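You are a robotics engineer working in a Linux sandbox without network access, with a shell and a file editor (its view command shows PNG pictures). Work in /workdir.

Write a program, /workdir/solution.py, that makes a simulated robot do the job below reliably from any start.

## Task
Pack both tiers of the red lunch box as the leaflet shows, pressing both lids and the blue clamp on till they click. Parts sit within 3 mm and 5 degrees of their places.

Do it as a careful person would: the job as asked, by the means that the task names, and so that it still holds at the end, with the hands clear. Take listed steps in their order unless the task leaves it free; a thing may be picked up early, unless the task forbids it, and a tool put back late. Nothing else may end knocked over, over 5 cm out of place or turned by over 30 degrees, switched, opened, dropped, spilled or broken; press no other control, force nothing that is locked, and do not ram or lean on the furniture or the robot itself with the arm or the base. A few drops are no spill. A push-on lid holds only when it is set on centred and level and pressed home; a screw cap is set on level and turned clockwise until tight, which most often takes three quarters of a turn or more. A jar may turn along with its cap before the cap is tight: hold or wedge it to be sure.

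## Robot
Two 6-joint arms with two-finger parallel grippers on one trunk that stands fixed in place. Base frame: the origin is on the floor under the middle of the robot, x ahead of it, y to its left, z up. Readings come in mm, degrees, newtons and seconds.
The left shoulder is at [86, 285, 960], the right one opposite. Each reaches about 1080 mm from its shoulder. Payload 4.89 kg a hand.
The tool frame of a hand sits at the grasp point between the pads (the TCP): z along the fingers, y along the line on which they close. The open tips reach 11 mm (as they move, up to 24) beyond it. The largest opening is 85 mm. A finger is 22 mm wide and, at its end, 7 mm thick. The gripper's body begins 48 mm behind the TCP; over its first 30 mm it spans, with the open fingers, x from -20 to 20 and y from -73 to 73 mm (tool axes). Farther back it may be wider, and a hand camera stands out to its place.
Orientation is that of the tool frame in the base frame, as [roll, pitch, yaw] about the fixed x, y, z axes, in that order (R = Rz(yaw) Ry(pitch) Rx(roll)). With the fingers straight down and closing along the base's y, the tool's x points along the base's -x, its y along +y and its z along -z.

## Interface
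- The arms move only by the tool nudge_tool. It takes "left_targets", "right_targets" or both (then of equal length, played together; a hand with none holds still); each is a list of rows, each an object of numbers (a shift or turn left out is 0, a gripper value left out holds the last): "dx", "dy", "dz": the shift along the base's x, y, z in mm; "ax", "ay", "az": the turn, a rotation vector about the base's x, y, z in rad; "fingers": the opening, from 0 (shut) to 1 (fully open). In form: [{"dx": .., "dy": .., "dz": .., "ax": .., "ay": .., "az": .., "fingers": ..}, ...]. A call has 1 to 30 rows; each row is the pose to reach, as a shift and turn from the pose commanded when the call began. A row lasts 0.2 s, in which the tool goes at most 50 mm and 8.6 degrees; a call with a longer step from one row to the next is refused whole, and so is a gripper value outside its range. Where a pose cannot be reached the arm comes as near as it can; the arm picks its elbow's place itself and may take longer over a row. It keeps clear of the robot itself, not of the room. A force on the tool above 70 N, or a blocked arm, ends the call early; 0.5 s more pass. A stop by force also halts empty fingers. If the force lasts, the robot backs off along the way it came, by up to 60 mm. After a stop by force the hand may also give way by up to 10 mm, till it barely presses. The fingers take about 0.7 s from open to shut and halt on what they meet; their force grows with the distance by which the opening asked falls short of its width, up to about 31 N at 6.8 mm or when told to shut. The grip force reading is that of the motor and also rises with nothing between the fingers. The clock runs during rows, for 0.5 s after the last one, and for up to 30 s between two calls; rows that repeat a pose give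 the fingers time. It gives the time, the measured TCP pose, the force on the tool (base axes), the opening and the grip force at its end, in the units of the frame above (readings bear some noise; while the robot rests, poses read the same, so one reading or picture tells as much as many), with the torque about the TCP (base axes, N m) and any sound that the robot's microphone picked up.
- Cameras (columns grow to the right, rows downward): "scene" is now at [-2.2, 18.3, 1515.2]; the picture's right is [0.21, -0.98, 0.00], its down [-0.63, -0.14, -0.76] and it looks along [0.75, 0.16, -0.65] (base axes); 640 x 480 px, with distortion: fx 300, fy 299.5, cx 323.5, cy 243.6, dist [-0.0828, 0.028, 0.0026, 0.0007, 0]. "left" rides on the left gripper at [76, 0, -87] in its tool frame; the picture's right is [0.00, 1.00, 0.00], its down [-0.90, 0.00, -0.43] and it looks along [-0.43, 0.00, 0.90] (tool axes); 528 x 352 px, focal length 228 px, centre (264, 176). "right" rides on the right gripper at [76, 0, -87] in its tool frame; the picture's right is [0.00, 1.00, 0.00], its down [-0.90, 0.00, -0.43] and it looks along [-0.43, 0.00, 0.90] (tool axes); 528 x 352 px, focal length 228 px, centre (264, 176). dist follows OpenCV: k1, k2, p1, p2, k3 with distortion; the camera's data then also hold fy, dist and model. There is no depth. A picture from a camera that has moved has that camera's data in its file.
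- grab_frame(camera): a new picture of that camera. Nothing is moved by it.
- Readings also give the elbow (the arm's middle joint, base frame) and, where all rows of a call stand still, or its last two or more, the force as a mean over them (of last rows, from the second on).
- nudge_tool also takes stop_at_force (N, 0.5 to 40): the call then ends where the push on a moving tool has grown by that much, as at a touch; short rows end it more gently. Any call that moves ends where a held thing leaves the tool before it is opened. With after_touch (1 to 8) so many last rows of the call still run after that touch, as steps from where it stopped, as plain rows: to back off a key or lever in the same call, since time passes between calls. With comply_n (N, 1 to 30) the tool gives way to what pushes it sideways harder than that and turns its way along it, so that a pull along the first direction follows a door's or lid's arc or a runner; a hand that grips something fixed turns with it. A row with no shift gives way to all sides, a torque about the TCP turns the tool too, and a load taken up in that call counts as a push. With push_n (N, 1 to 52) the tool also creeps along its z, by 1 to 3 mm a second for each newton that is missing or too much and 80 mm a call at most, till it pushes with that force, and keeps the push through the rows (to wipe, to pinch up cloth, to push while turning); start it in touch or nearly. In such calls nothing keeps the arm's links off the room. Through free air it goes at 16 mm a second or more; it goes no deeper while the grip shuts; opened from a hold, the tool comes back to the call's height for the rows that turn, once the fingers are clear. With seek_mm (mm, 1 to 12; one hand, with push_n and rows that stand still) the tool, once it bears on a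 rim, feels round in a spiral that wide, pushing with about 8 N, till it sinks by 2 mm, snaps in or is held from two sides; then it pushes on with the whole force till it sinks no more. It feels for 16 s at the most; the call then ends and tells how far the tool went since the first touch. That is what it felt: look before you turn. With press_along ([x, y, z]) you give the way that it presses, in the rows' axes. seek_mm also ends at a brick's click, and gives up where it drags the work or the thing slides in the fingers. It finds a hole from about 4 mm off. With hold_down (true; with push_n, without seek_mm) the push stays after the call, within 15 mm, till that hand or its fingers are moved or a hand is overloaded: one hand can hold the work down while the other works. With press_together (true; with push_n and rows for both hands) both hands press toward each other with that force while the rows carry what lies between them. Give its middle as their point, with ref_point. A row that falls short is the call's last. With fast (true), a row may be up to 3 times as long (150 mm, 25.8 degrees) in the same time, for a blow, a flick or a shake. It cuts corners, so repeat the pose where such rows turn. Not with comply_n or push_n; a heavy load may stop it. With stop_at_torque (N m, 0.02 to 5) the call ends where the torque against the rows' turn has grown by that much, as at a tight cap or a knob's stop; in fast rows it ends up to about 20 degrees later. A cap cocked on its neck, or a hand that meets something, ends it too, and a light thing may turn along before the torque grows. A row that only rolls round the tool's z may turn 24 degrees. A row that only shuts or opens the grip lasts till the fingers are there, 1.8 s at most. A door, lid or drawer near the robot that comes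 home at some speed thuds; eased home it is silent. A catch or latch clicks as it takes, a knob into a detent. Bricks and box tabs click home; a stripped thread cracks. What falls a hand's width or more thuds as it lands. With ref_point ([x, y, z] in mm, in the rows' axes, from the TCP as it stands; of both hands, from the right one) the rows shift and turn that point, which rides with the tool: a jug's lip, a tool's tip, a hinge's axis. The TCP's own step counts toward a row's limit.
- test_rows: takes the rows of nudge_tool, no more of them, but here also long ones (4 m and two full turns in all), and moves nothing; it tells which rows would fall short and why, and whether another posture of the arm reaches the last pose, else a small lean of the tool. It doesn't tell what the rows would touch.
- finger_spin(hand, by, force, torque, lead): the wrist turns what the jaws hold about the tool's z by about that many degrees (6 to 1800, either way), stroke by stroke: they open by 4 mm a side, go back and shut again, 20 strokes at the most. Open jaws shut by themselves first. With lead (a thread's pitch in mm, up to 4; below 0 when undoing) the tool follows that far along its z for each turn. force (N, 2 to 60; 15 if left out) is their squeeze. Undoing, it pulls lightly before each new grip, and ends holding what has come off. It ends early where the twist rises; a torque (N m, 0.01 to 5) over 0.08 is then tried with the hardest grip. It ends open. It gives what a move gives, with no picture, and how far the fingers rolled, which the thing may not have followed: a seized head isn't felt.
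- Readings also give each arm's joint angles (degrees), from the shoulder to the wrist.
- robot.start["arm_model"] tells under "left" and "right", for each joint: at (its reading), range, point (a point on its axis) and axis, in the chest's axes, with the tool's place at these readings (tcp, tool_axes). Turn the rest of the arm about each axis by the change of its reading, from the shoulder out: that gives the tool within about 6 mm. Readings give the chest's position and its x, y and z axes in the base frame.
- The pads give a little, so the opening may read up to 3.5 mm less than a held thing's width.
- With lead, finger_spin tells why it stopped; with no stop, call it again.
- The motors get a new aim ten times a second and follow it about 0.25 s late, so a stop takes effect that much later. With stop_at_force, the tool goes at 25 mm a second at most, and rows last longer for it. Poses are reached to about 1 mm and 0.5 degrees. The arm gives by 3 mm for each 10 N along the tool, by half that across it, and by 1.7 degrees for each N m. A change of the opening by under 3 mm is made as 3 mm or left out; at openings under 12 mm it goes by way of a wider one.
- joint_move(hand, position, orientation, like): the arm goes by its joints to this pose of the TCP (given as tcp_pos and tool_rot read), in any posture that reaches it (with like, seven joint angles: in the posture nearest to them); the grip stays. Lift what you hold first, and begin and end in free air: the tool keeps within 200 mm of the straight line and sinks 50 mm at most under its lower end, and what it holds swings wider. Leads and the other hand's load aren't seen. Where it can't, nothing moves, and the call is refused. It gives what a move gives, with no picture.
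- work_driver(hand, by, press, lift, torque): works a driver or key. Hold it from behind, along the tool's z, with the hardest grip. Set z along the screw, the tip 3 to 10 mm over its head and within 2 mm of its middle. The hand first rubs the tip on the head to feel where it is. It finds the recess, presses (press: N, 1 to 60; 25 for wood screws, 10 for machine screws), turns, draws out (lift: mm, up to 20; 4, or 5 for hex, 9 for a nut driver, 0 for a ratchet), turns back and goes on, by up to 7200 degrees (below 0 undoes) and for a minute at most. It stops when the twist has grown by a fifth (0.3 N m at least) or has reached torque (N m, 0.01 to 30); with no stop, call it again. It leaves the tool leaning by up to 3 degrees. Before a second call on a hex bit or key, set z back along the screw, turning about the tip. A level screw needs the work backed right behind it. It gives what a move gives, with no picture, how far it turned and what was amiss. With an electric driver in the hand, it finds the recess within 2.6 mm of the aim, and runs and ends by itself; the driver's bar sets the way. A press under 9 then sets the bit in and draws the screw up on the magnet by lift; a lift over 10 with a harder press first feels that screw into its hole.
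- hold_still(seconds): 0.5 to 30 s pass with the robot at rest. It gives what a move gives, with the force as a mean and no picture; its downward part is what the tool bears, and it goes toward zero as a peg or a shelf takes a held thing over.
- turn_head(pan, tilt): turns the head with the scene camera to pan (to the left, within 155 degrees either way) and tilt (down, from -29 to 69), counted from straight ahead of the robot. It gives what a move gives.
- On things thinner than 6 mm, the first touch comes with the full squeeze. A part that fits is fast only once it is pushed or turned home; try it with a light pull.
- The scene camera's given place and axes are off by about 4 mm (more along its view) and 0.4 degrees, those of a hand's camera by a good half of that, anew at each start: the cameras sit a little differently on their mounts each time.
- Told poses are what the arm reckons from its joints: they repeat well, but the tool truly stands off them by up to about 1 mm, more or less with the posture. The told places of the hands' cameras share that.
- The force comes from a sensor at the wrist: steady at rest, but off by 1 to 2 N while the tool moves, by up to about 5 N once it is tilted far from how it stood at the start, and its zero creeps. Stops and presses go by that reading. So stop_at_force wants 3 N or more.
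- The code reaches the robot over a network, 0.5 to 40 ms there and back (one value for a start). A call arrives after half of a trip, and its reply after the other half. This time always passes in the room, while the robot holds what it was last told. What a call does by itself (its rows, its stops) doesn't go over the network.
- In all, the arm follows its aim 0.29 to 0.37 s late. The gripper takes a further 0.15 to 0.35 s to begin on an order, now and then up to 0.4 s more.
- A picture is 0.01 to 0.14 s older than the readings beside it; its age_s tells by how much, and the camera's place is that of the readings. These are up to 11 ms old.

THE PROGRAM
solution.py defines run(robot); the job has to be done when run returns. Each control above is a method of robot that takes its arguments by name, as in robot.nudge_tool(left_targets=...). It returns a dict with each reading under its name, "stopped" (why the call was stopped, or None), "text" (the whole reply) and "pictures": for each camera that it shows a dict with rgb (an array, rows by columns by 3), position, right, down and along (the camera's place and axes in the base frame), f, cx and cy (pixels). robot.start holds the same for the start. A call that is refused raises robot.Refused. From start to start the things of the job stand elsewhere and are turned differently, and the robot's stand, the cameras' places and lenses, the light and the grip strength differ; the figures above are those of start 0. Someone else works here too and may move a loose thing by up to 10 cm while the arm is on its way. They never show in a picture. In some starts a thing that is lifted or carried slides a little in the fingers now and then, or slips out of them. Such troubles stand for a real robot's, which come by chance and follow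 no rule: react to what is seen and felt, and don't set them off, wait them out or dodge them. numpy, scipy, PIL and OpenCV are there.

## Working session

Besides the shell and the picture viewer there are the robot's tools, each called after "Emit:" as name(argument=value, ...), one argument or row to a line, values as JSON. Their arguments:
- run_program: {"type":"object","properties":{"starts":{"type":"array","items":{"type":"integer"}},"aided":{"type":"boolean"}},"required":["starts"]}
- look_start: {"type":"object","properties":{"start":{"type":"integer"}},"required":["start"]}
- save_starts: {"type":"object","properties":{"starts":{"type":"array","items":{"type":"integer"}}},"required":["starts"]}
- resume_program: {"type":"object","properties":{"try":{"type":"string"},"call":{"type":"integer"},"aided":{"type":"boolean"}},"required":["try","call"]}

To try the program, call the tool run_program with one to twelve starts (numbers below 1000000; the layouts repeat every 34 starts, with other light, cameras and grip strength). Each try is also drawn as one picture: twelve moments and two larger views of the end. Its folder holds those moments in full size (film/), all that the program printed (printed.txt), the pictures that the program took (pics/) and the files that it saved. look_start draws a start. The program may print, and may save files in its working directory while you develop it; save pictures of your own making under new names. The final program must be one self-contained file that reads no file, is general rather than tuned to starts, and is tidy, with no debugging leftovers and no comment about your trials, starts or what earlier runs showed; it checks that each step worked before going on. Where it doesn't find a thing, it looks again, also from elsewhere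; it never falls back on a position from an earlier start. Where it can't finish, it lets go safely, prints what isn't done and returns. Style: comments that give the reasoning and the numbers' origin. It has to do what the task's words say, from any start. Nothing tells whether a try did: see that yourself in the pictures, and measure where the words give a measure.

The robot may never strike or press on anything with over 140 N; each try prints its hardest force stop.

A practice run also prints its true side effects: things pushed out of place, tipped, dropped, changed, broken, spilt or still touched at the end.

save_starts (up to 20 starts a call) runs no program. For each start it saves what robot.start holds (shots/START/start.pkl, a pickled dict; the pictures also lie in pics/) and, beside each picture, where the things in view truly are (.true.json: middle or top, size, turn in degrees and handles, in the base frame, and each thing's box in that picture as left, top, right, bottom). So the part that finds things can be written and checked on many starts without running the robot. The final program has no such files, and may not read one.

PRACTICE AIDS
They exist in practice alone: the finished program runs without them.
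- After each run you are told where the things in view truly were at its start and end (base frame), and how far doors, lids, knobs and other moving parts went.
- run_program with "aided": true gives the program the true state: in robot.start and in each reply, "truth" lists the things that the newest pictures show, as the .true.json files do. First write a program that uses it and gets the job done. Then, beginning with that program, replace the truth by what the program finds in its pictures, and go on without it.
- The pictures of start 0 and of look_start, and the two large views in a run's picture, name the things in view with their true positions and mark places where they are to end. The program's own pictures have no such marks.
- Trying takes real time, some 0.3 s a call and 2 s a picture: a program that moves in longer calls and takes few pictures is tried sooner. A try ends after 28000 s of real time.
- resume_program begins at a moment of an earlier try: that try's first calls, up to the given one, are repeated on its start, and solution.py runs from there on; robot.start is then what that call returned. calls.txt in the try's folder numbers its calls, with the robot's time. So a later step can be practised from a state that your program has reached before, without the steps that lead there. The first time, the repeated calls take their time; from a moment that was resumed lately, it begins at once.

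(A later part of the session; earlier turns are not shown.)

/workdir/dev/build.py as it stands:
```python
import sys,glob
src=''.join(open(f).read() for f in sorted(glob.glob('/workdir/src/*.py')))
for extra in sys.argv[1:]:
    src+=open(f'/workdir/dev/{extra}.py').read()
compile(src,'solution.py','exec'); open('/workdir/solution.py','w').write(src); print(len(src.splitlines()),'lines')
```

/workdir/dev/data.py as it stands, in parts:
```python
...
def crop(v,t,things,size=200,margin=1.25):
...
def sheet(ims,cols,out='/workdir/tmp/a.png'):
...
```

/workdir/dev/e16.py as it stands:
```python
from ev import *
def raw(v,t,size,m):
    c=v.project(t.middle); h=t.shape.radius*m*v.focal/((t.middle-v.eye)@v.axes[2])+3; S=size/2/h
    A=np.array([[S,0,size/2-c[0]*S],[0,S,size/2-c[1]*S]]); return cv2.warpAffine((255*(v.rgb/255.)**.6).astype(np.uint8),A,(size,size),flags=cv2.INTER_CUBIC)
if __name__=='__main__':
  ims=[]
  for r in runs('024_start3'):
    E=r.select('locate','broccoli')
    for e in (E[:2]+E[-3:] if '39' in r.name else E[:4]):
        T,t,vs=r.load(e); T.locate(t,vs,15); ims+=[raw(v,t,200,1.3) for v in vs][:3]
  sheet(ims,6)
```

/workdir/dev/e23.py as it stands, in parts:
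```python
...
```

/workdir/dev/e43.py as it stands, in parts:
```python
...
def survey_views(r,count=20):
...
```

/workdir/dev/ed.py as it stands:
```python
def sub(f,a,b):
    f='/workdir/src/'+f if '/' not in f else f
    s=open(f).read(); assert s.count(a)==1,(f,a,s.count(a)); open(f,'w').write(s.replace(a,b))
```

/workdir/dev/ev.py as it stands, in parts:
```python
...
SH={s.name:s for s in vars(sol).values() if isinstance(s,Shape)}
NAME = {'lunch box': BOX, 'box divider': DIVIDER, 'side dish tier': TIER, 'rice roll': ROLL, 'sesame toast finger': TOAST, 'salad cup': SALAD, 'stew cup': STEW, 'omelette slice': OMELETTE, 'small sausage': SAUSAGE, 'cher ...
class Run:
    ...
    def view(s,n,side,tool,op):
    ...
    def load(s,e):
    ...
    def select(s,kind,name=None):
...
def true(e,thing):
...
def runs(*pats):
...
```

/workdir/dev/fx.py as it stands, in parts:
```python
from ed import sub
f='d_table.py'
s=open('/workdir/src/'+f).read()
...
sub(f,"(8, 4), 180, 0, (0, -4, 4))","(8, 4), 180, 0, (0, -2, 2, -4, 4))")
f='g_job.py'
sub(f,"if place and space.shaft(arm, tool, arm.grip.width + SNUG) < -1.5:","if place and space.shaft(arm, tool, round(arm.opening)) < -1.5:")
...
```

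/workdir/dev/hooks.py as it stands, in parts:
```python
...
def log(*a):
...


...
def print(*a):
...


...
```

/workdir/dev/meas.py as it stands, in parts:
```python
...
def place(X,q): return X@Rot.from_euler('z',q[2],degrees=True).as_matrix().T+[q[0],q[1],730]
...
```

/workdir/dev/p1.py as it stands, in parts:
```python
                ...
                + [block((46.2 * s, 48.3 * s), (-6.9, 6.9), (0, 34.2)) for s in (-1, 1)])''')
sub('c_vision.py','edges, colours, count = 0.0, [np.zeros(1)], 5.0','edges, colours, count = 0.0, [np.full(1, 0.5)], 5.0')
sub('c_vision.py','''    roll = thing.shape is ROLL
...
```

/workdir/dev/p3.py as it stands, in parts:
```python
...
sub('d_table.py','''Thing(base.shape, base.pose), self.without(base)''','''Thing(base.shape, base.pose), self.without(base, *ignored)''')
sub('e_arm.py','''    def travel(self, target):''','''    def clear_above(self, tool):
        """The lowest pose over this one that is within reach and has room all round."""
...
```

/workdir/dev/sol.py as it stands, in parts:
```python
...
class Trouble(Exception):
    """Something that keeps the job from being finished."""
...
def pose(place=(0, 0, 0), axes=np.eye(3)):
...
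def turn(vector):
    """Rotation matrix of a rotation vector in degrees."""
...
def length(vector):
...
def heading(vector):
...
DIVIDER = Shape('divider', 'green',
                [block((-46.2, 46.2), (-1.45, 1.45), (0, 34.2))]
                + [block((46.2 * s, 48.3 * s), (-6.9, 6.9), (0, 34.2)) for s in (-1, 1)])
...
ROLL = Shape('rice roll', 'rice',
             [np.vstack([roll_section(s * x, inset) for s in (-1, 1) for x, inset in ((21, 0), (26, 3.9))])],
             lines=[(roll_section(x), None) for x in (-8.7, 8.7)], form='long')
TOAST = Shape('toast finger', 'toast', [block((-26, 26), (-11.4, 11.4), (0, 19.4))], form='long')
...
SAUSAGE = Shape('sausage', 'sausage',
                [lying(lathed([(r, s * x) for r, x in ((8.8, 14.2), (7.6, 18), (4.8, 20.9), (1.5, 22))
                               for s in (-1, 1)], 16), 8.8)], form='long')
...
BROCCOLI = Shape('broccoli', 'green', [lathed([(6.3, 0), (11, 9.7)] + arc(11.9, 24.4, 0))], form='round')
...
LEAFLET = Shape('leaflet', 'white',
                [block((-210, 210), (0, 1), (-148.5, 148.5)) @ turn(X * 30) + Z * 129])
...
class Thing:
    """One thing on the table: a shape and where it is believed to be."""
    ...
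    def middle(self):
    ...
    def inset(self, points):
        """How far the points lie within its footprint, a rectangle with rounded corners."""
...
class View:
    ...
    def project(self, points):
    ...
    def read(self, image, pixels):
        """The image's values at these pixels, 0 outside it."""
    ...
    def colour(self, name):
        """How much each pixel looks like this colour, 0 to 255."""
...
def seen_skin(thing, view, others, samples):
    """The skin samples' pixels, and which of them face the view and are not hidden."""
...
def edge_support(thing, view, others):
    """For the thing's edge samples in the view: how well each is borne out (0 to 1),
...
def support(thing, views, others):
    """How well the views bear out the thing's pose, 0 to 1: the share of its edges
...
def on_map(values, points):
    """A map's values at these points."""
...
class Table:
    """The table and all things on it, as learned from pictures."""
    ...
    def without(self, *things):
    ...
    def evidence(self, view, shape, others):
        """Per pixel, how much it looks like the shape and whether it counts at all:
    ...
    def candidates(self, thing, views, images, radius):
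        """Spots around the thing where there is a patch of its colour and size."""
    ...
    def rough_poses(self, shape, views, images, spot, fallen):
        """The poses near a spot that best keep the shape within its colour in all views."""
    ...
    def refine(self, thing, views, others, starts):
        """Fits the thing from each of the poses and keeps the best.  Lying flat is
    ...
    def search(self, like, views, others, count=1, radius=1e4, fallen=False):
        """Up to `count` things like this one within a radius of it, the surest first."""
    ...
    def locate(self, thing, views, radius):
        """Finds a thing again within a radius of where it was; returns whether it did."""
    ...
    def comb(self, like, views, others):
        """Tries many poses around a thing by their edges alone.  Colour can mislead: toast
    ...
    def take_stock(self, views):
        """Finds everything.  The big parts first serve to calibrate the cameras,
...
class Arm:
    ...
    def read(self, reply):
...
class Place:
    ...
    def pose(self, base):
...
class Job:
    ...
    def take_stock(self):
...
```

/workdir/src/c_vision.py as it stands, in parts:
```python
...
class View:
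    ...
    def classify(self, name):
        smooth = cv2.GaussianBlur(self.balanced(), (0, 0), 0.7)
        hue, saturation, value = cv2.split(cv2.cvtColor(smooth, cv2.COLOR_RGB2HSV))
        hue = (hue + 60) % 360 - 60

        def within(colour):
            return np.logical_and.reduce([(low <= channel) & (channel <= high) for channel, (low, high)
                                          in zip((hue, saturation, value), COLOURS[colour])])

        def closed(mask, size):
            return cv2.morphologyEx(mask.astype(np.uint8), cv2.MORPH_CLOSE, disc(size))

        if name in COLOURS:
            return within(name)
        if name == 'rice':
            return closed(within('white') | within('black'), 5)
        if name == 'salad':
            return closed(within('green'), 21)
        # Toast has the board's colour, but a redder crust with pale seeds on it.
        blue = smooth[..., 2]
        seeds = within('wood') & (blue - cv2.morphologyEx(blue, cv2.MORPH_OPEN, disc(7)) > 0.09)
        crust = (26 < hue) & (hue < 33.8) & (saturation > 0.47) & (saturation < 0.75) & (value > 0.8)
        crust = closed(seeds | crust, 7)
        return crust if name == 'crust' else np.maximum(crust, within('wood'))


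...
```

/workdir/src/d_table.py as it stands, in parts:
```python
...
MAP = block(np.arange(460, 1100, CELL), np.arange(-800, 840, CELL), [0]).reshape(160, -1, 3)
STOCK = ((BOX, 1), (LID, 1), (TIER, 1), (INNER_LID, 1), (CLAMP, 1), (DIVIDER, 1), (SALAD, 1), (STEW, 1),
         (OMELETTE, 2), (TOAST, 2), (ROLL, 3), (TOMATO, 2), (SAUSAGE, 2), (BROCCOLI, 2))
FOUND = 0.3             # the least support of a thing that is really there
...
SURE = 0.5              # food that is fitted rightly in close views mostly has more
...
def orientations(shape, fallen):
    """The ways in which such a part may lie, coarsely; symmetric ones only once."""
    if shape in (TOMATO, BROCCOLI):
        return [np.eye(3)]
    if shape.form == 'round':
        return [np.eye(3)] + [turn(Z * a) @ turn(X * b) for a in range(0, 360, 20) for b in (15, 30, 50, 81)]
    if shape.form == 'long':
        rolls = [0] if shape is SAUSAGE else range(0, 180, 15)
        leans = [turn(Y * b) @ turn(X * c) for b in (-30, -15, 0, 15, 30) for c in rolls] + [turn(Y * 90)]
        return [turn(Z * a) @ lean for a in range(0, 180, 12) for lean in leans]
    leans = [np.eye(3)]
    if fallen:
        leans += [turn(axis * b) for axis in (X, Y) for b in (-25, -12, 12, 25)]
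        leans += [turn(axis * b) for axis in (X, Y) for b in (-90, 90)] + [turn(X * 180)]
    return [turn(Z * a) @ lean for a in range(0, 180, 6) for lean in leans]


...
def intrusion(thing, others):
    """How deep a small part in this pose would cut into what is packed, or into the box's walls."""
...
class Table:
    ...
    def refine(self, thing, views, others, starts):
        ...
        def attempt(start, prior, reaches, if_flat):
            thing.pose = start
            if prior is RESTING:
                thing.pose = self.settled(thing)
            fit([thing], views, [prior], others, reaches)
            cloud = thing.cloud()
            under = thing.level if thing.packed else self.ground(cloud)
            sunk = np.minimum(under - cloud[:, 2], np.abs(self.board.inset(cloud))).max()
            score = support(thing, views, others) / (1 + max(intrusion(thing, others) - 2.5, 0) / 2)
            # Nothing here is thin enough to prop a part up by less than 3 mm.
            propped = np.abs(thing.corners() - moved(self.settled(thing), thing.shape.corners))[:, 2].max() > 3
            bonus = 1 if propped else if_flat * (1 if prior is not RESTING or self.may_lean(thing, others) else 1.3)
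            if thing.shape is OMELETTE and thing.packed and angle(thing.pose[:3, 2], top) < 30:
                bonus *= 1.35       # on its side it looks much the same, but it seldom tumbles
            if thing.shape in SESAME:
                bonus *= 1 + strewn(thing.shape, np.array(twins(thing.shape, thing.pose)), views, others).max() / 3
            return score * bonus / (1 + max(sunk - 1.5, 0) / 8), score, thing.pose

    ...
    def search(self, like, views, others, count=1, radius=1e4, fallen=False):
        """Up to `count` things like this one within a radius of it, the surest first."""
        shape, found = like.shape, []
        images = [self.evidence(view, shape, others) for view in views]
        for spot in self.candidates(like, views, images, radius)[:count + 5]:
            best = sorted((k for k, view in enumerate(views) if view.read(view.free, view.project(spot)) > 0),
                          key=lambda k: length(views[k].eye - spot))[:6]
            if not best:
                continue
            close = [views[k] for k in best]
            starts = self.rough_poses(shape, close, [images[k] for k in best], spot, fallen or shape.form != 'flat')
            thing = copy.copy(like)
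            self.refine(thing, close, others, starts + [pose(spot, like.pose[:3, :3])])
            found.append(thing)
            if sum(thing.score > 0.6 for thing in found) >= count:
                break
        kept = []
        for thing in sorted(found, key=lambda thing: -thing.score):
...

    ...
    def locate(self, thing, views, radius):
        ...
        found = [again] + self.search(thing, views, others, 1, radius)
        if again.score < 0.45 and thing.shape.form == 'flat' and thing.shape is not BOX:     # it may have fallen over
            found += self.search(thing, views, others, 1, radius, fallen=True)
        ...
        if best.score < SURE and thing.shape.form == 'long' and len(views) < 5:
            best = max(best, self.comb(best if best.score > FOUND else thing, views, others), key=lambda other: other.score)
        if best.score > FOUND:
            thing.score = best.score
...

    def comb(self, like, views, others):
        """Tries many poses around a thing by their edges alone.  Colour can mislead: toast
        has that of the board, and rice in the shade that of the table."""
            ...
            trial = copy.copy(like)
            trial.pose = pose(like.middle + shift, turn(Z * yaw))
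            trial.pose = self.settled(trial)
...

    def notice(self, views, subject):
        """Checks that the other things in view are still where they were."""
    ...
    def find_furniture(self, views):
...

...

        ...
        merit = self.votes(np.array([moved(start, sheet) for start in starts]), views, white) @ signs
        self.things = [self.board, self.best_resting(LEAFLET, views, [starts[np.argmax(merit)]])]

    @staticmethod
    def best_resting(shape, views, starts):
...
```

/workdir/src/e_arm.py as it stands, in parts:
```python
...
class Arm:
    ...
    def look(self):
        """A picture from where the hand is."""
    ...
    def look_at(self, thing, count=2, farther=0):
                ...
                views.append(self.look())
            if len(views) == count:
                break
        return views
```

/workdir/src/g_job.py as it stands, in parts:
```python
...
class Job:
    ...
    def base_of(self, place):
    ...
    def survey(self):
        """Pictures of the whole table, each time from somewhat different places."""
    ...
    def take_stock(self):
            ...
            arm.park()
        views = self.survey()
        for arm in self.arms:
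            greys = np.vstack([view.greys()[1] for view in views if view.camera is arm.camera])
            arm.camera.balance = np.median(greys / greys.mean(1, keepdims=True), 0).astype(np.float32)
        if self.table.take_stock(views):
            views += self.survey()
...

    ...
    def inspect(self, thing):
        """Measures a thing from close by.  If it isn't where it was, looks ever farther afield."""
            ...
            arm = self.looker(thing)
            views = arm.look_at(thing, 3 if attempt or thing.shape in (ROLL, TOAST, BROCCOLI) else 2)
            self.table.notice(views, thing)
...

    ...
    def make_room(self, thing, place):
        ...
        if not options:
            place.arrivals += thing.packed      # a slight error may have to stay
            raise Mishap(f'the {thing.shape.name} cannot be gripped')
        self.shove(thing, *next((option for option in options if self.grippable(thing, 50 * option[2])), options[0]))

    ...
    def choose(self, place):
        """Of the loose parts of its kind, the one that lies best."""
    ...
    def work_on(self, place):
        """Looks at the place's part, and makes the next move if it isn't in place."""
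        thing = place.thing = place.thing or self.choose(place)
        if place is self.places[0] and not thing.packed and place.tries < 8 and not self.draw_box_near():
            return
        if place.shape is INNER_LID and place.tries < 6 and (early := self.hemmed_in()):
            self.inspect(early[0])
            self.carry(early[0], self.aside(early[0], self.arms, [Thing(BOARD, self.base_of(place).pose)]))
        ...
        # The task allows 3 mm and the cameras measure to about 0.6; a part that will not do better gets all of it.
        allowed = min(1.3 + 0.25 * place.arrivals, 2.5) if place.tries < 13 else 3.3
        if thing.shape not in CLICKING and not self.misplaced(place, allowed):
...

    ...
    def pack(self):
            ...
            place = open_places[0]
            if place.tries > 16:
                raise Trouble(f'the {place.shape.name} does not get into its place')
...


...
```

```bash
cd /workdir/dev; python e43.py 042_start149 "rice roll" | cut -c1-420 | head -3; cat > e54.py <<'EOF'
from e43 import *
from e16 import raw
r=Run(sys.argv[1]); vs=survey_views(r); p=np.array(eval(sys.argv[2]),float); t=Thing(ROLL,pose(p))
vs=sorted([v for v in vs if v.read(v.free,v.project(p))>0],key=lambda v:length(v.eye-p))[:4]
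ims=[]
for v in vs:
    ims.append(raw(v,t,260,3)); w=copy.copy(v); w.rgb=np.dstack([v.colour(sys.argv[3])]*3); ims.append(raw(w,t,260,3))
sheet(ims,4)
EOF
python e54.py 042_start149 596,-273,746 rice
```

```text
rice roll True [[664.0, 16.0], [632.0, -208.0], [596.0, -284.0], [788.0, 232.0], [660.0, 168.0], [1064.0, 188.0]] [(array([657.,  12., 745.]), np.float64(0.82)), (array([ 621., -204.,  757.]), np.float64(0.73)), (array([1054.,  173.,  746.]), np.float64(0.48))]
['toast finger'] 22.9397189617157
[('lunch box', [769.0, 115.0, 753.0], 0), ('box divider', [644.0, 154.0, 747.0], 0), ('side dish tier', [818.0, 294.0, 753.0], 0), ('rice roll', [620.0, -204.0, 757.0], 0), ('rice roll', [656.0, 12.0, 745.0], 0), ('rice roll', [596.0, -273.0, 746.0], 22), ('sesame toast finger', [790.0, -240.0, 752.0], 0), ('sesame toast finger', [605.0, -365.0, 745.0], 33), ('salad cup', [944.0, -254.0, 749.0], 20), ('stew cup', [84
```

View /workdir/tmp/a.png

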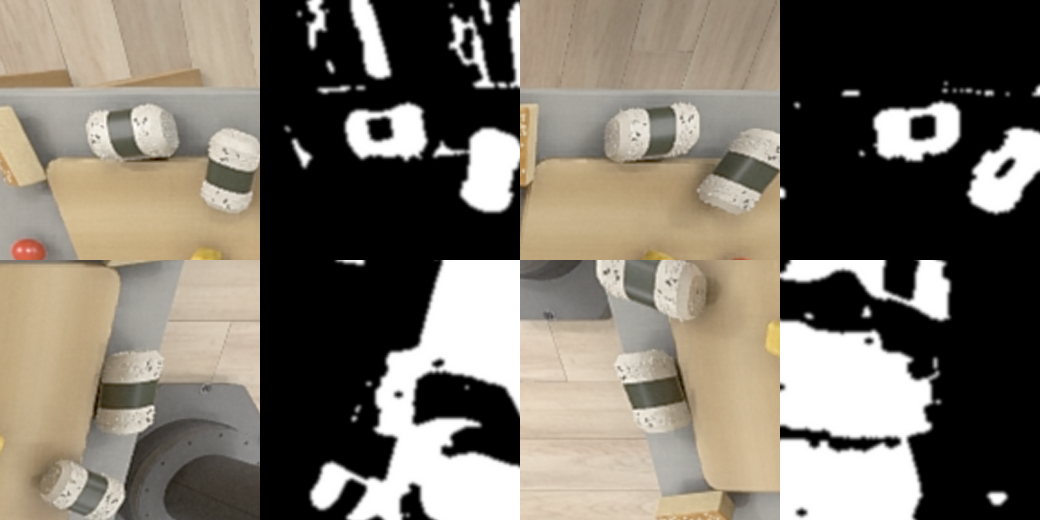

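```bash
cd /workdir/dev; cat > e55.py <<'EOF'
from e43 import *
r=Run(sys.argv[1]); vs=survey_views(r); T=Table(); T.take_stock(vs); shape=SH[sys.argv[3]]
p=np.array(eval(sys.argv[2]),float)
others=[t for t in T.things if t.shape is not shape]; like=Thing(shape,pose())
images=[T.evidence(v,shape,others) for v in vs]
spot=min(T.candidates(like,vs,images,1e4),key=lambda s:length(s[:2]-p[:2])); print(spot)
best = sorted((k for k, view in enumerate(vs) if view.read(view.free, view.project(spot)) > 0),key=lambda k: length(vs[k].eye - spot))[:6]
close=[vs[k] for k in best]
for s in T.rough_poses(shape,close,[images[k] for k in best],spot,True):
    t=Thing(shape,s); T.refine(t,close,others,[s]); print(s[:3,3],round(heading(s[:3,0])),'->',t.middle,round(heading(t.pose[:3,0])),round(t.tilt),round(t.score,2))
t=Thing(shape,pose(spot)); t0=time.time(); c=T.comb(t,close,others); print('comb',c.middle,heading(c.pose[:3,0]),c.score,time.time()-t0)
print(on_map(T.inside,p),T.board.inset(p))
sheet([crop(v,c,others+[c],260,2) for v in close]+[crop(v,c,others+[c],260,2)*0+np.uint8(0) for v in []],6)
EOF
python e55.py 042_start149 596,-273,746 "rice roll"
```

```text
[ 596.  -284.   745.4]
[ 582.5  -270.5   760.05] 156 -> [ 582.67 -271.25  760.07] 158 159 0.3
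[ 581.  -267.5  761.9] 144 -> [ 585.4  -268.54  746.21] 144 95 0.31
[ 582.5 -269.   761.9] 168 -> [ 584.59 -268.98  746.32] 167 97 0.3
[ 578.  -270.5  758.9] 168 -> [ 580.22 -269.36  745.4 ] 166 180 0.23
[ 578.  -270.5  758.9] 168 -> [ 581.59 -270.68  746.3 ] 168 96 0.26
comb [ 597.03 -272.42  746.52] 96.25274053457402 0.8341531029380483 1.4604334831237793
28.0 -18.751027597348298
```

```bash
cd /workdir/dev; cat > p.py <<'EOF'
from ed import sub
sub('d_table.py', '''    if shape.form == 'long':
        rolls = [0] if shape is SAUSAGE else range(0, 180, 15)
        leans = [turn(Y * b) @ turn(X * c) for b in (-30, -15, 0, 15, 30) for c in rolls] + [turn(Y * 90)]
        return [turn(Z * a) @ lean for a in range(0, 180, 12) for lean in leans]
''', '''    if shape.form == 'long' or (shape is DIVIDER and fallen):
        rolls = [0] if shape is SAUSAGE else range(0, 180, 15)
        leans = [turn(Y * b) @ turn(X * c) for b in (-30, -15, 0, 15, 30) for c in rolls] + [turn(Y * 90)]
        return [turn(Z * a) @ lean for a in range(0, 180, 9 if shape is DIVIDER else 12) for lean in leans]
''')
sub('d_table.py', '''        leans += [turn(axis * b) for axis in (X, Y) for b in (-90, 90)] + [turn(X * 180)]
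''', '''        leans += [turn(axis * b) for axis in (X, Y) for b in (-90, 90)]
''')
sub('d_table.py', '''            found.append(thing)
            if sum(''', '''            if thing.score < SURE and shape.form == 'long':
                thing = max(thing, self.comb(like, spot, close, others), key=lambda thing: thing.score)
            found.append(thing)
            if sum(''')
sub('d_table.py', '''            best = max(best, self.comb(best if best.score > FOUND else thing, views, others), key=lambda other: other.score)
''', '''            spot = (best if best.score > FOUND else thing).middle
            best = max(best, self.comb(thing, spot, views, others), key=lambda other: other.score)
''')
sub('d_table.py', '''    def comb(self, like, views, others):
        """Tries many poses around a thing by their edges alone.''', '''    def comb(self, like, spot, views, others):
        """Tries many poses around a spot by their edges alone.''')
sub('d_table.py', '''pose(like.middle + shift, turn(Z * yaw))''', '''pose(spot + shift, turn(Z * yaw))''')
sub('d_table.py', '''        self.things = [self.board, self.best_resting(LEAFLET, views, [starts[np.argmax(merit)]])]
''', '''        self.things = [self.board, self.best_resting(LEAFLET, views, [starts[np.argmax(merit)]])]
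        self.inside[self.things[1].inset(MAP) > -12] = 0       # its pictures and edges are not to pass for parts
''')
sub('d_table.py', '''            score = support(thing, views, others) / (1 + max(intrusion(thing, others) - 2.5, 0) / 2)
''', '''            score = support(thing, views, others) / (1 + max(intrusion(thing, others) - 2.5, 0) / 2)
            score *= on_map(self.inside, thing.middle) > 0
''')
EOF
python p.py
cat > e56.py <<'EOF'
"""stock-taking over many runs: missing and phantom things"""
from e43 import *
part,parts=int(sys.argv[1]),int(sys.argv[2])
for r in runs(*sys.argv[3:])[part::parts]:
    if not r.events: continue
    vs=survey_views(r); T=Table(); t0=time.time(); miss=T.take_stock(vs); e=r.events[0]; out=[]
    for t in T.things[2:]:
        tr=true(e,t); n=sum(NAME.get(x['name']) is t.shape for x in e['truth'])
        if tr and n==dict(STOCK)[t.shape] and length(t.middle-tr['centre'])>7: out.append(f"BAD {t.shape.name} {t.middle.round()} s{t.score:.2f} d{length(t.middle-tr['centre']):.0f}")
    print(r.name,f'{time.time()-t0:.0f}s min {min(t.score for t in T.things[2:]):.2f}',miss or '',*out,flush=True)
EOF
cat two.sh; nproc; (python e56.py 0 2 042 041 > ../tmp/o1.txt 2>&1 & python e56.py 1 2 042 041 > ../tmp/o2.txt 2>&1; wait); cat ../tmp/o1.txt ../tmp/o2.txt
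```

```text
export OMP_NUM_THREADS=1 OPENBLAS_NUM_THREADS=1
python -c "import data"
python "$@" 0 > ../tmp/o1.txt 2>&1 & python "$@" 1 > ../tmp/o2.txt 2>&1; wait; cat ../tmp/o1.txt ../tmp/o2.txt
2
042_start139 28s min 0.49 ['rice roll'] BAD upper tier [689. 208. 753.] s0.84 d84
042_start146 17s min 0.57 
042_start148 32s min 0.57 
042_start150 29s min 0.58 
042_start152 18s min 0.58 
042_start154 27s min 0.58 
041_start136 23s min 0.52 
041_start139 28s min 0.49 ['rice roll'] BAD lunch box [816. -16. 753.] s0.57 d64
041_start141 16s min 0.61 
041_start143 16s min 0.60 
041_start167 24s min 0.45 
042_start145 16s min 0.54 
042_start147 17s min 0.53 
042_start149 31s min 0.58 
042_start151 18s min 0.51 
042_start153 18s min 0.61 
042_start156 26s min 0.52 
041_start138 18s min 0.54 
041_start140 20s min 0.55 
041_start142 17s min 0.65 
041_start144 16s min 0.51 ['clamp']
041_start168 23s min 0.59 
```

```bash
cd /workdir/dev; cat > e57.py <<'EOF'
from ev import *
r=Run(sys.argv[1])
for e in r.select('locate',sys.argv[2]):
    if not int(sys.argv[3])<=e['call']<=int(sys.argv[4]): continue
    T,t,vs=r.load(e); t0=time.time(); ok=T.locate(t,vs,e['radius']); tr=true(e,t)
    print(e['call'],e['radius'],ok,t.middle,'s%.2f'%t.score,'tilt %.0f'%t.tilt,'x',t.pose[:3,0],tr and (t.middle-tr['centre'],tr['tilt']),'%.0fs'%(time.time()-t0))
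EOF
python e57.py 042_start154 divider 80 220; python e57.py 042_start139 "upper tier" 470 472;  python e57.py 041_start139 "lunch box" 60 65; python e23.py divider 042_start154:85 042_start154:99
```

```text
85 15 True [779.54  52.93 762.39] s0.78 tilt 91 x [0.3  0.85 0.44] (array([-0.46, -0.07,  0.39]), 90) 1s
91 160 True [777.02  53.91 740.9 ] s0.46 tilt 90 x [0.29 0.96 0.  ] (array([ -2.98,   0.91, -21.1 ]), 90) 0s
99 15 True [779.88  52.92 762.3 ] s0.78 tilt 90 x [0.3  0.84 0.45] (array([-0.12, -0.08,  0.3 ]), 90) 1s
104 15 True [779.59  53.1  762.48] s0.74 tilt 90 x [0.29 0.84 0.45] (array([-0.41,  0.1 ,  0.48]), 90) 1s
111 160 True [779.78  53.08 762.2 ] s0.71 tilt 91 x [0.3  0.85 0.44] (array([-0.22,  0.08,  0.2 ]), 90) 1s
118 15 True [779.58  53.1  762.18] s0.75 tilt 90 x [0.3  0.84 0.45] (array([-0.42,  0.1 ,  0.18]), 90) 1s
122 15 True [779.36  52.95 762.58] s0.74 tilt 90 x [0.3  0.85 0.44] (array([-0.64, -0.05,  0.58]), 90) 1s
126 15 True [779.9   52.98 762.4 ] s0.85 tilt 90 x [0.3  0.84 0.45] (array([-0.1 , -0.02,  0.4 ]), 90) 1s
131 15 True [781.11  53.48 760.1 ] s0.60 tilt 87 x [0.26 0.82 0.5 ] (array([ 1.11,  0.48, -1.9 ]), 90) 1s
138 160 True [769.15  40.16 740.9 ] s0.47 tilt 90 x [ 0.16  0.99 -0.  ] (array([-10.85, -12.84, -21.1 ]), 90) 0s
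146 15 True [779.92  53.18 762.16] s0.69 tilt 91 x [0.3  0.84 0.44] (array([-0.08,  0.18,  0.16]), 90) 1s
151 15 True [779.62  52.96 762.34] s0.73 tilt 89 x [0.3  0.85 0.44] (array([-0.38, -0.04,  0.34]), 90) 1s
155 15 True [779.96  53.07 762.29] s0.82 tilt 90 x [0.3  0.84 0.44] (array([-0.04,  0.07,  0.29]), 90) 1s
161 160 True [772.03  41.49 740.9 ] s0.47 tilt 90 x [ 0.2   0.98 -0.  ] (array([ -7.97, -11.51, -21.1 ]), 90) 0s
169 15 True [779.77  53.21 762.37] s0.71 tilt 90 x [0.3  0.84 0.44] (array([-0.23,  0.21,  0.37]), 90) 1s
174 15 True [779.91  52.99 762.17] s0.78 tilt 90 x [0.3  0.84 0.45] (array([-0.09, -0.01,  0.17]), 90) 1s
189 15 True [779.55  52.94 762.34] s0.69 tilt 89 x [0.3  0.85 0.44] (array([-0.45, -0.06,  0.34]), 90) 1s
205 15 True [780.33  53.61 762.51] s0.73 tilt 90 x [0.3  0.84 0.44] (array([ 0.33, -0.39,  0.51]), 90) 1s
212 160 True [780.33  53.47 762.53] s0.71 tilt 90 x [0.3  0.84 0.44] (array([ 0.33, -0.53,  0.53]), 90) 1s
219 15 True [773.47  47.73 740.9 ] s0.45 tilt 90 x [0.19 0.98 0.  ] (array([ -6.53,  -6.27, -21.1 ]), 90) 0s
471 15 True [770.4  228.14 753.  ] s0.39 tilt 0 x [1.   0.07 0.  ] (array([ 0.4 , -4.86,  0.  ]), 0) 1s
63 15 True [803.63  47.15 752.98] s0.81 tilt 0 x [ 0. -1. -0.] (array([-0.37,  0.15, -0.02]), 0) 1s
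042_start154 85 belief [799.69  38.28 751.1 ] found [779.54  52.93 762.39] true ([780.0, 53.0, 762.0], 90) 0.78 [('lunch box', array([774.,  40., 753.]))]
042_start154 99 belief [777.02  53.91 740.9 ] found [779.88  52.92 762.3 ] true ([780.0, 53.0, 762.0], 90) 0.78 [('lunch box', array([774.,  40., 753.]))]
```

View /workdir/tmp/a.png

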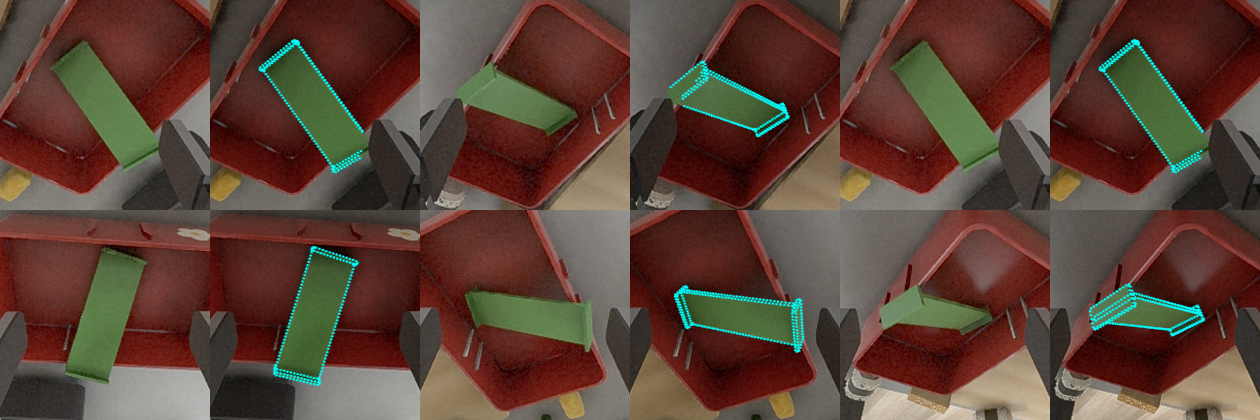

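```bash
cd /workdir/dev; cat > p.py <<'EOF'
from ed import sub
sub('d_table.py', "if again.score < 0.45 and thing.shape.form == 'flat'", "if again.score < 0.6 and thing.shape.form == 'flat'")
sub('e_arm.py', '''            if len(views) == count:
                break
        return views
''', '''            if len(views) == count:
                break
        return views or [self.look()]
''')
sub('g_job.py', '''                views = self.survey()
                self.table.notice(views, thing)
                self.table.locate(thing, views, 1e4)
        raise Trouble(f'the {thing.shape.name} is not to be found')
''', '''                self.seek(thing)
        raise Trouble(f'the {thing.shape.name} is not to be found')

    def seek(self, thing):
        """Looks over the whole table for whatever is most like the thing."""
        views = self.survey()
        self.table.notice(views, thing)
        self.table.locate(thing, views, 1e4)
''')
sub('g_job.py', '''3 if attempt or thing.shape in (ROLL, TOAST, BROCCOLI) else 2)''', '''3 if attempt or thing.mishaps or thing.shape in (ROLL, TOAST, BROCCOLI) else 2)''')
sub('g_job.py', '''        thing = place.thing = place.thing or self.choose(place)
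''', '''        thing = place.thing = place.thing or self.choose(place)
        if place.tries % 6 == 5 and not thing.packed:       # so little headway casts doubt on what was seen
            self.seek(thing)
            self.inspect(self.base_of(place))
''')
sub('g_job.py', "if place.tries < 13 else 3.3", "if place.arrivals < 9 else 3.3")
sub('g_job.py', "if place.tries > 16:", "if place.tries > 30:")
sub('g_job.py', "            place.arrivals += thing.packed      # a slight error may have to stay\n", "            place.arrivals += thing.packed      # a slight error may have to stay\n            thing.mishaps += 1\n")
EOF
python p.py; awk -F'[][]' '$2>=449 && $2<=570' ../runs/042_start146/log.txt | cut -c1-220 | head -20; awk -F'[][]' '$2>=400 && $2<=470' ../runs/042_start147/log.txt | cut -c1-150 | head -20;
```

```text
[449]   locate white lid r15 True at [649.9 582.9 740.5] s0.69 moved 4.6 (no truth) 
[449] MOVE white lid left -> place c0.0 g0.0 w6 lean 0>0 tilt 0>0
[456]   close w6.0 True 6.0/26.1 
[465]   in hand s0.55 shift [-1.6 -0.2 -0.4] turn [-0.   1.1 -0.1] opening 6.0 (no truth)
[465]   follow lunch box s0.73 moved [-0.1 -0.3 -0. ] -0.05 err [ 0.2  0.4 -0.1] yaw -0.1 tilt 0/0
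[477]   feel at [ 0.3 -0.1  0.2] above 4.5 lever [-38.8 -13.7] F 3.9 -> [-0.5  0.2 -0.4]
[489]   feel at [-0.9  0.  -0.8] above 3.8 lever [-37.9  11.3] F 3.8 -> [1.1 0.9 0.1]
[492]   in hand s0.52 shift [ 0.3  0.  -0.1] turn [-0.   1.1 -0.1] opening 6.0 (no truth)
[504]   feel at [0.8 0.9 0.2] above 3.3 lever [-53.3 -22.3] F 4.2 -> [-1.  -0.4  0.6]
[516]   feel at [-1.1 -0.6  0.8] above 2.7 lever [-68.5  25.8] F 2.5 -> [ 0.1  0.3 -1.6]
[533]   press from 2.3: False 2.1/4N/0.3 1.9/8N/0.4 1.8/12N/0.3 1.8/15N/0.3 1.2/18N/0.3 1.2/22N/0.3 1.1/26N/0.3 0.7/29N/0.3 0.4/33N/0.3 0.5/3N/0.1
[534] >> Trying again: the white lid does not go in.
[537]   let go at bottom 0.1 F [ 1.7 -0.1  3.2] opening 6.0>22.0
[546]   locate white lid r15 True at [711.4 732.2 740.5] s0.95 moved 9.4 (no truth) 
[546] MOVE white lid left -> place c0.0 g0.0 w6 lean 0>0 tilt 0>0
[553]   close w6.0 True 6.0/26.0 
[561]   in hand s0.68 shift [-0.1 -0.2  0.1] turn [-0.   0.3 -0.1] opening 6.0 (no truth)
[561]   follow lunch box s0.71 moved [-0.1  0.  -0. ] -0.88 err [ 0.1  0.4 -0.1] yaw -0.0 tilt 0/0
[411]   feel at [0.1 0.2 0.1] above 2.7 lever [ 28.1 -74.2] F 0.3 -> [-0.1 -0.5 -0.1]
[421]   press from -0.1: True -0.3/3N/0.0 -0.3/7N/0.1 -0.3/2N/0.1
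[421]   let go at bottom 54.7 F [-0.8  0.3  2.2] opening 2.7>19.0
[429]   follow white lid s0.52 moved [ 2.6 -0.6  0. ] 0.06 (no truth)
[429]   locate upper tier r15 True at [790.6 122.8 808. ] s0.74 moved 2.4 err [-0.4 -0.2  0. ] yaw 0.4 tilt 0/0 
[429]   check upper tier ok [0.2 0.7 0. ] turn 0.2 
[434]   locate salad cup r15 True at [924.4 130.8 743.5] s0.38 moved 2.3 err [-0.6 -1.2  0.5] yaw 0.0 tilt 0/0 
[434] >> The salad cup is not where it was; looking for it.
[441]   locate salad cup r160 True at [924.7 131.  743.5] s0.75 moved 0.3 err [-0.3 -1.   0.5] yaw 0.0 tilt 0/0 
[448]   locate salad cup r15 True at [924.4 131.1 743.5] s0.38 moved 0.3 err [-0.6 -0.9  0.5] yaw 0.0 tilt 0/0 
[448] >> The salad cup is not where it was; looking for it.
[455]   locate salad cup r160 True at [924.5 131.1 743.5] s0.75 moved 0.2 err [-0.5 -0.9  0.5] yaw 0.0 tilt 0/0 
[462]   locate salad cup r15 True at [924.4 130.9 743.5] s0.42 moved 0.2 err [-0.6 -1.1  0.5] yaw 0.0 tilt 0/0 
[462] MOVE salad cup left -> place c1.4 g0.0 w45 lean 0>0 tilt 0>0
```

```bash
cd /workdir/dev; cat > e58.py <<'EOF'
from e16 import *
ims=[]
for a in sys.argv[2:]:
    run,call=a.split(':'); r=Run(run); e=[e for e in r.select('locate',sys.argv[1]) if e['call']==int(call)][0]
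    T,t,vs=r.load(e); T.locate(t,vs,15); o=T.without(t)
    for v in vs[:2]:
        E=edge_support(t,v,o); px,seen=seen_skin(t,v,o,t.shape.sparse)
        print(a,'edges %.2f colour %.2f'%(E[:,0]@E[:,1]/E[:,1].sum(),(v.read(v.colour(t.shape.colour),px[seen])/255).mean()))
        w=copy.copy(v); w.rgb=np.dstack([v.colour(t.shape.colour)]*3); ims+=[raw(v,t,200,1.5),crop(v,t,T.things,200,1.5),raw(w,t,200,1.5)]
sheet(ims,6)
EOF
python e58.py "salad cup" 042_start147:434 042_start147:441
```

```text
042_start147:434 edges 0.61 colour 0.34
042_start147:434 edges 0.55 colour 0.28
042_start147:441 edges 0.67 colour 0.97
042_start147:441 edges 0.79 colour 0.69
```

View /workdir/tmp/a.png

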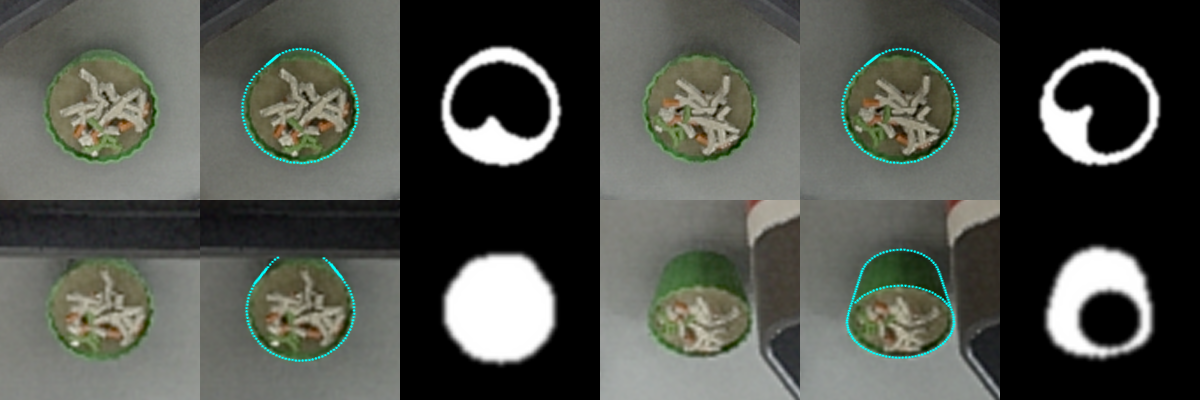

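```bash
cd /workdir/dev; cat > p.py <<'EOF'
from ed import sub
sub('c_vision.py', "            return closed(within('green'), 21)\n", "            return ndimage.binary_fill_holes(closed(within('green'), 21))      # the cup shows as a ring\n")
EOF
python p.py; python e58.py "salad cup" 042_start147:434; cat > e59.py <<'EOF'
from ev import *
import re
S=[]
for r in runs(*sys.argv[2:]):
    L=open(r.dir+'/log.txt').read()
    for e in r.select('locate',sys.argv[1]):
        T,t,vs=r.load(e)
        if e['radius']>15: continue
        T.locate(t,vs,15); tr=true(e,t); m=re.search(r'\[%d\]   locate %s r15 \w+ at .*? s(\S+)'%(e['call'],sys.argv[1]),L)
        if tr: S.append((float(m[1]),t.score,*(t.middle-tr['centre']),abs(t.tilt-tr['tilt'])))
S=np.array(S); print(len(S),'old',np.percentile(S[:,0],(0,10,50)),'new',np.percentile(S[:,1],(0,10,50)),'err',np.abs(S[:,2:]).max(0),S[:,2:].std(0))
EOF
python e59.py "salad cup" 042 041; python build.py hooks
```

```text
042_start147:434 edges 0.62 colour 0.98
042_start147:434 edges 0.56 colour 0.98
44 old [0.38 0.6  0.72] new [0.57 0.62 0.72] err [1.07 1.25 0.55 2.21] [0.48 0.56 0.16 0.44]
2551 lines
```

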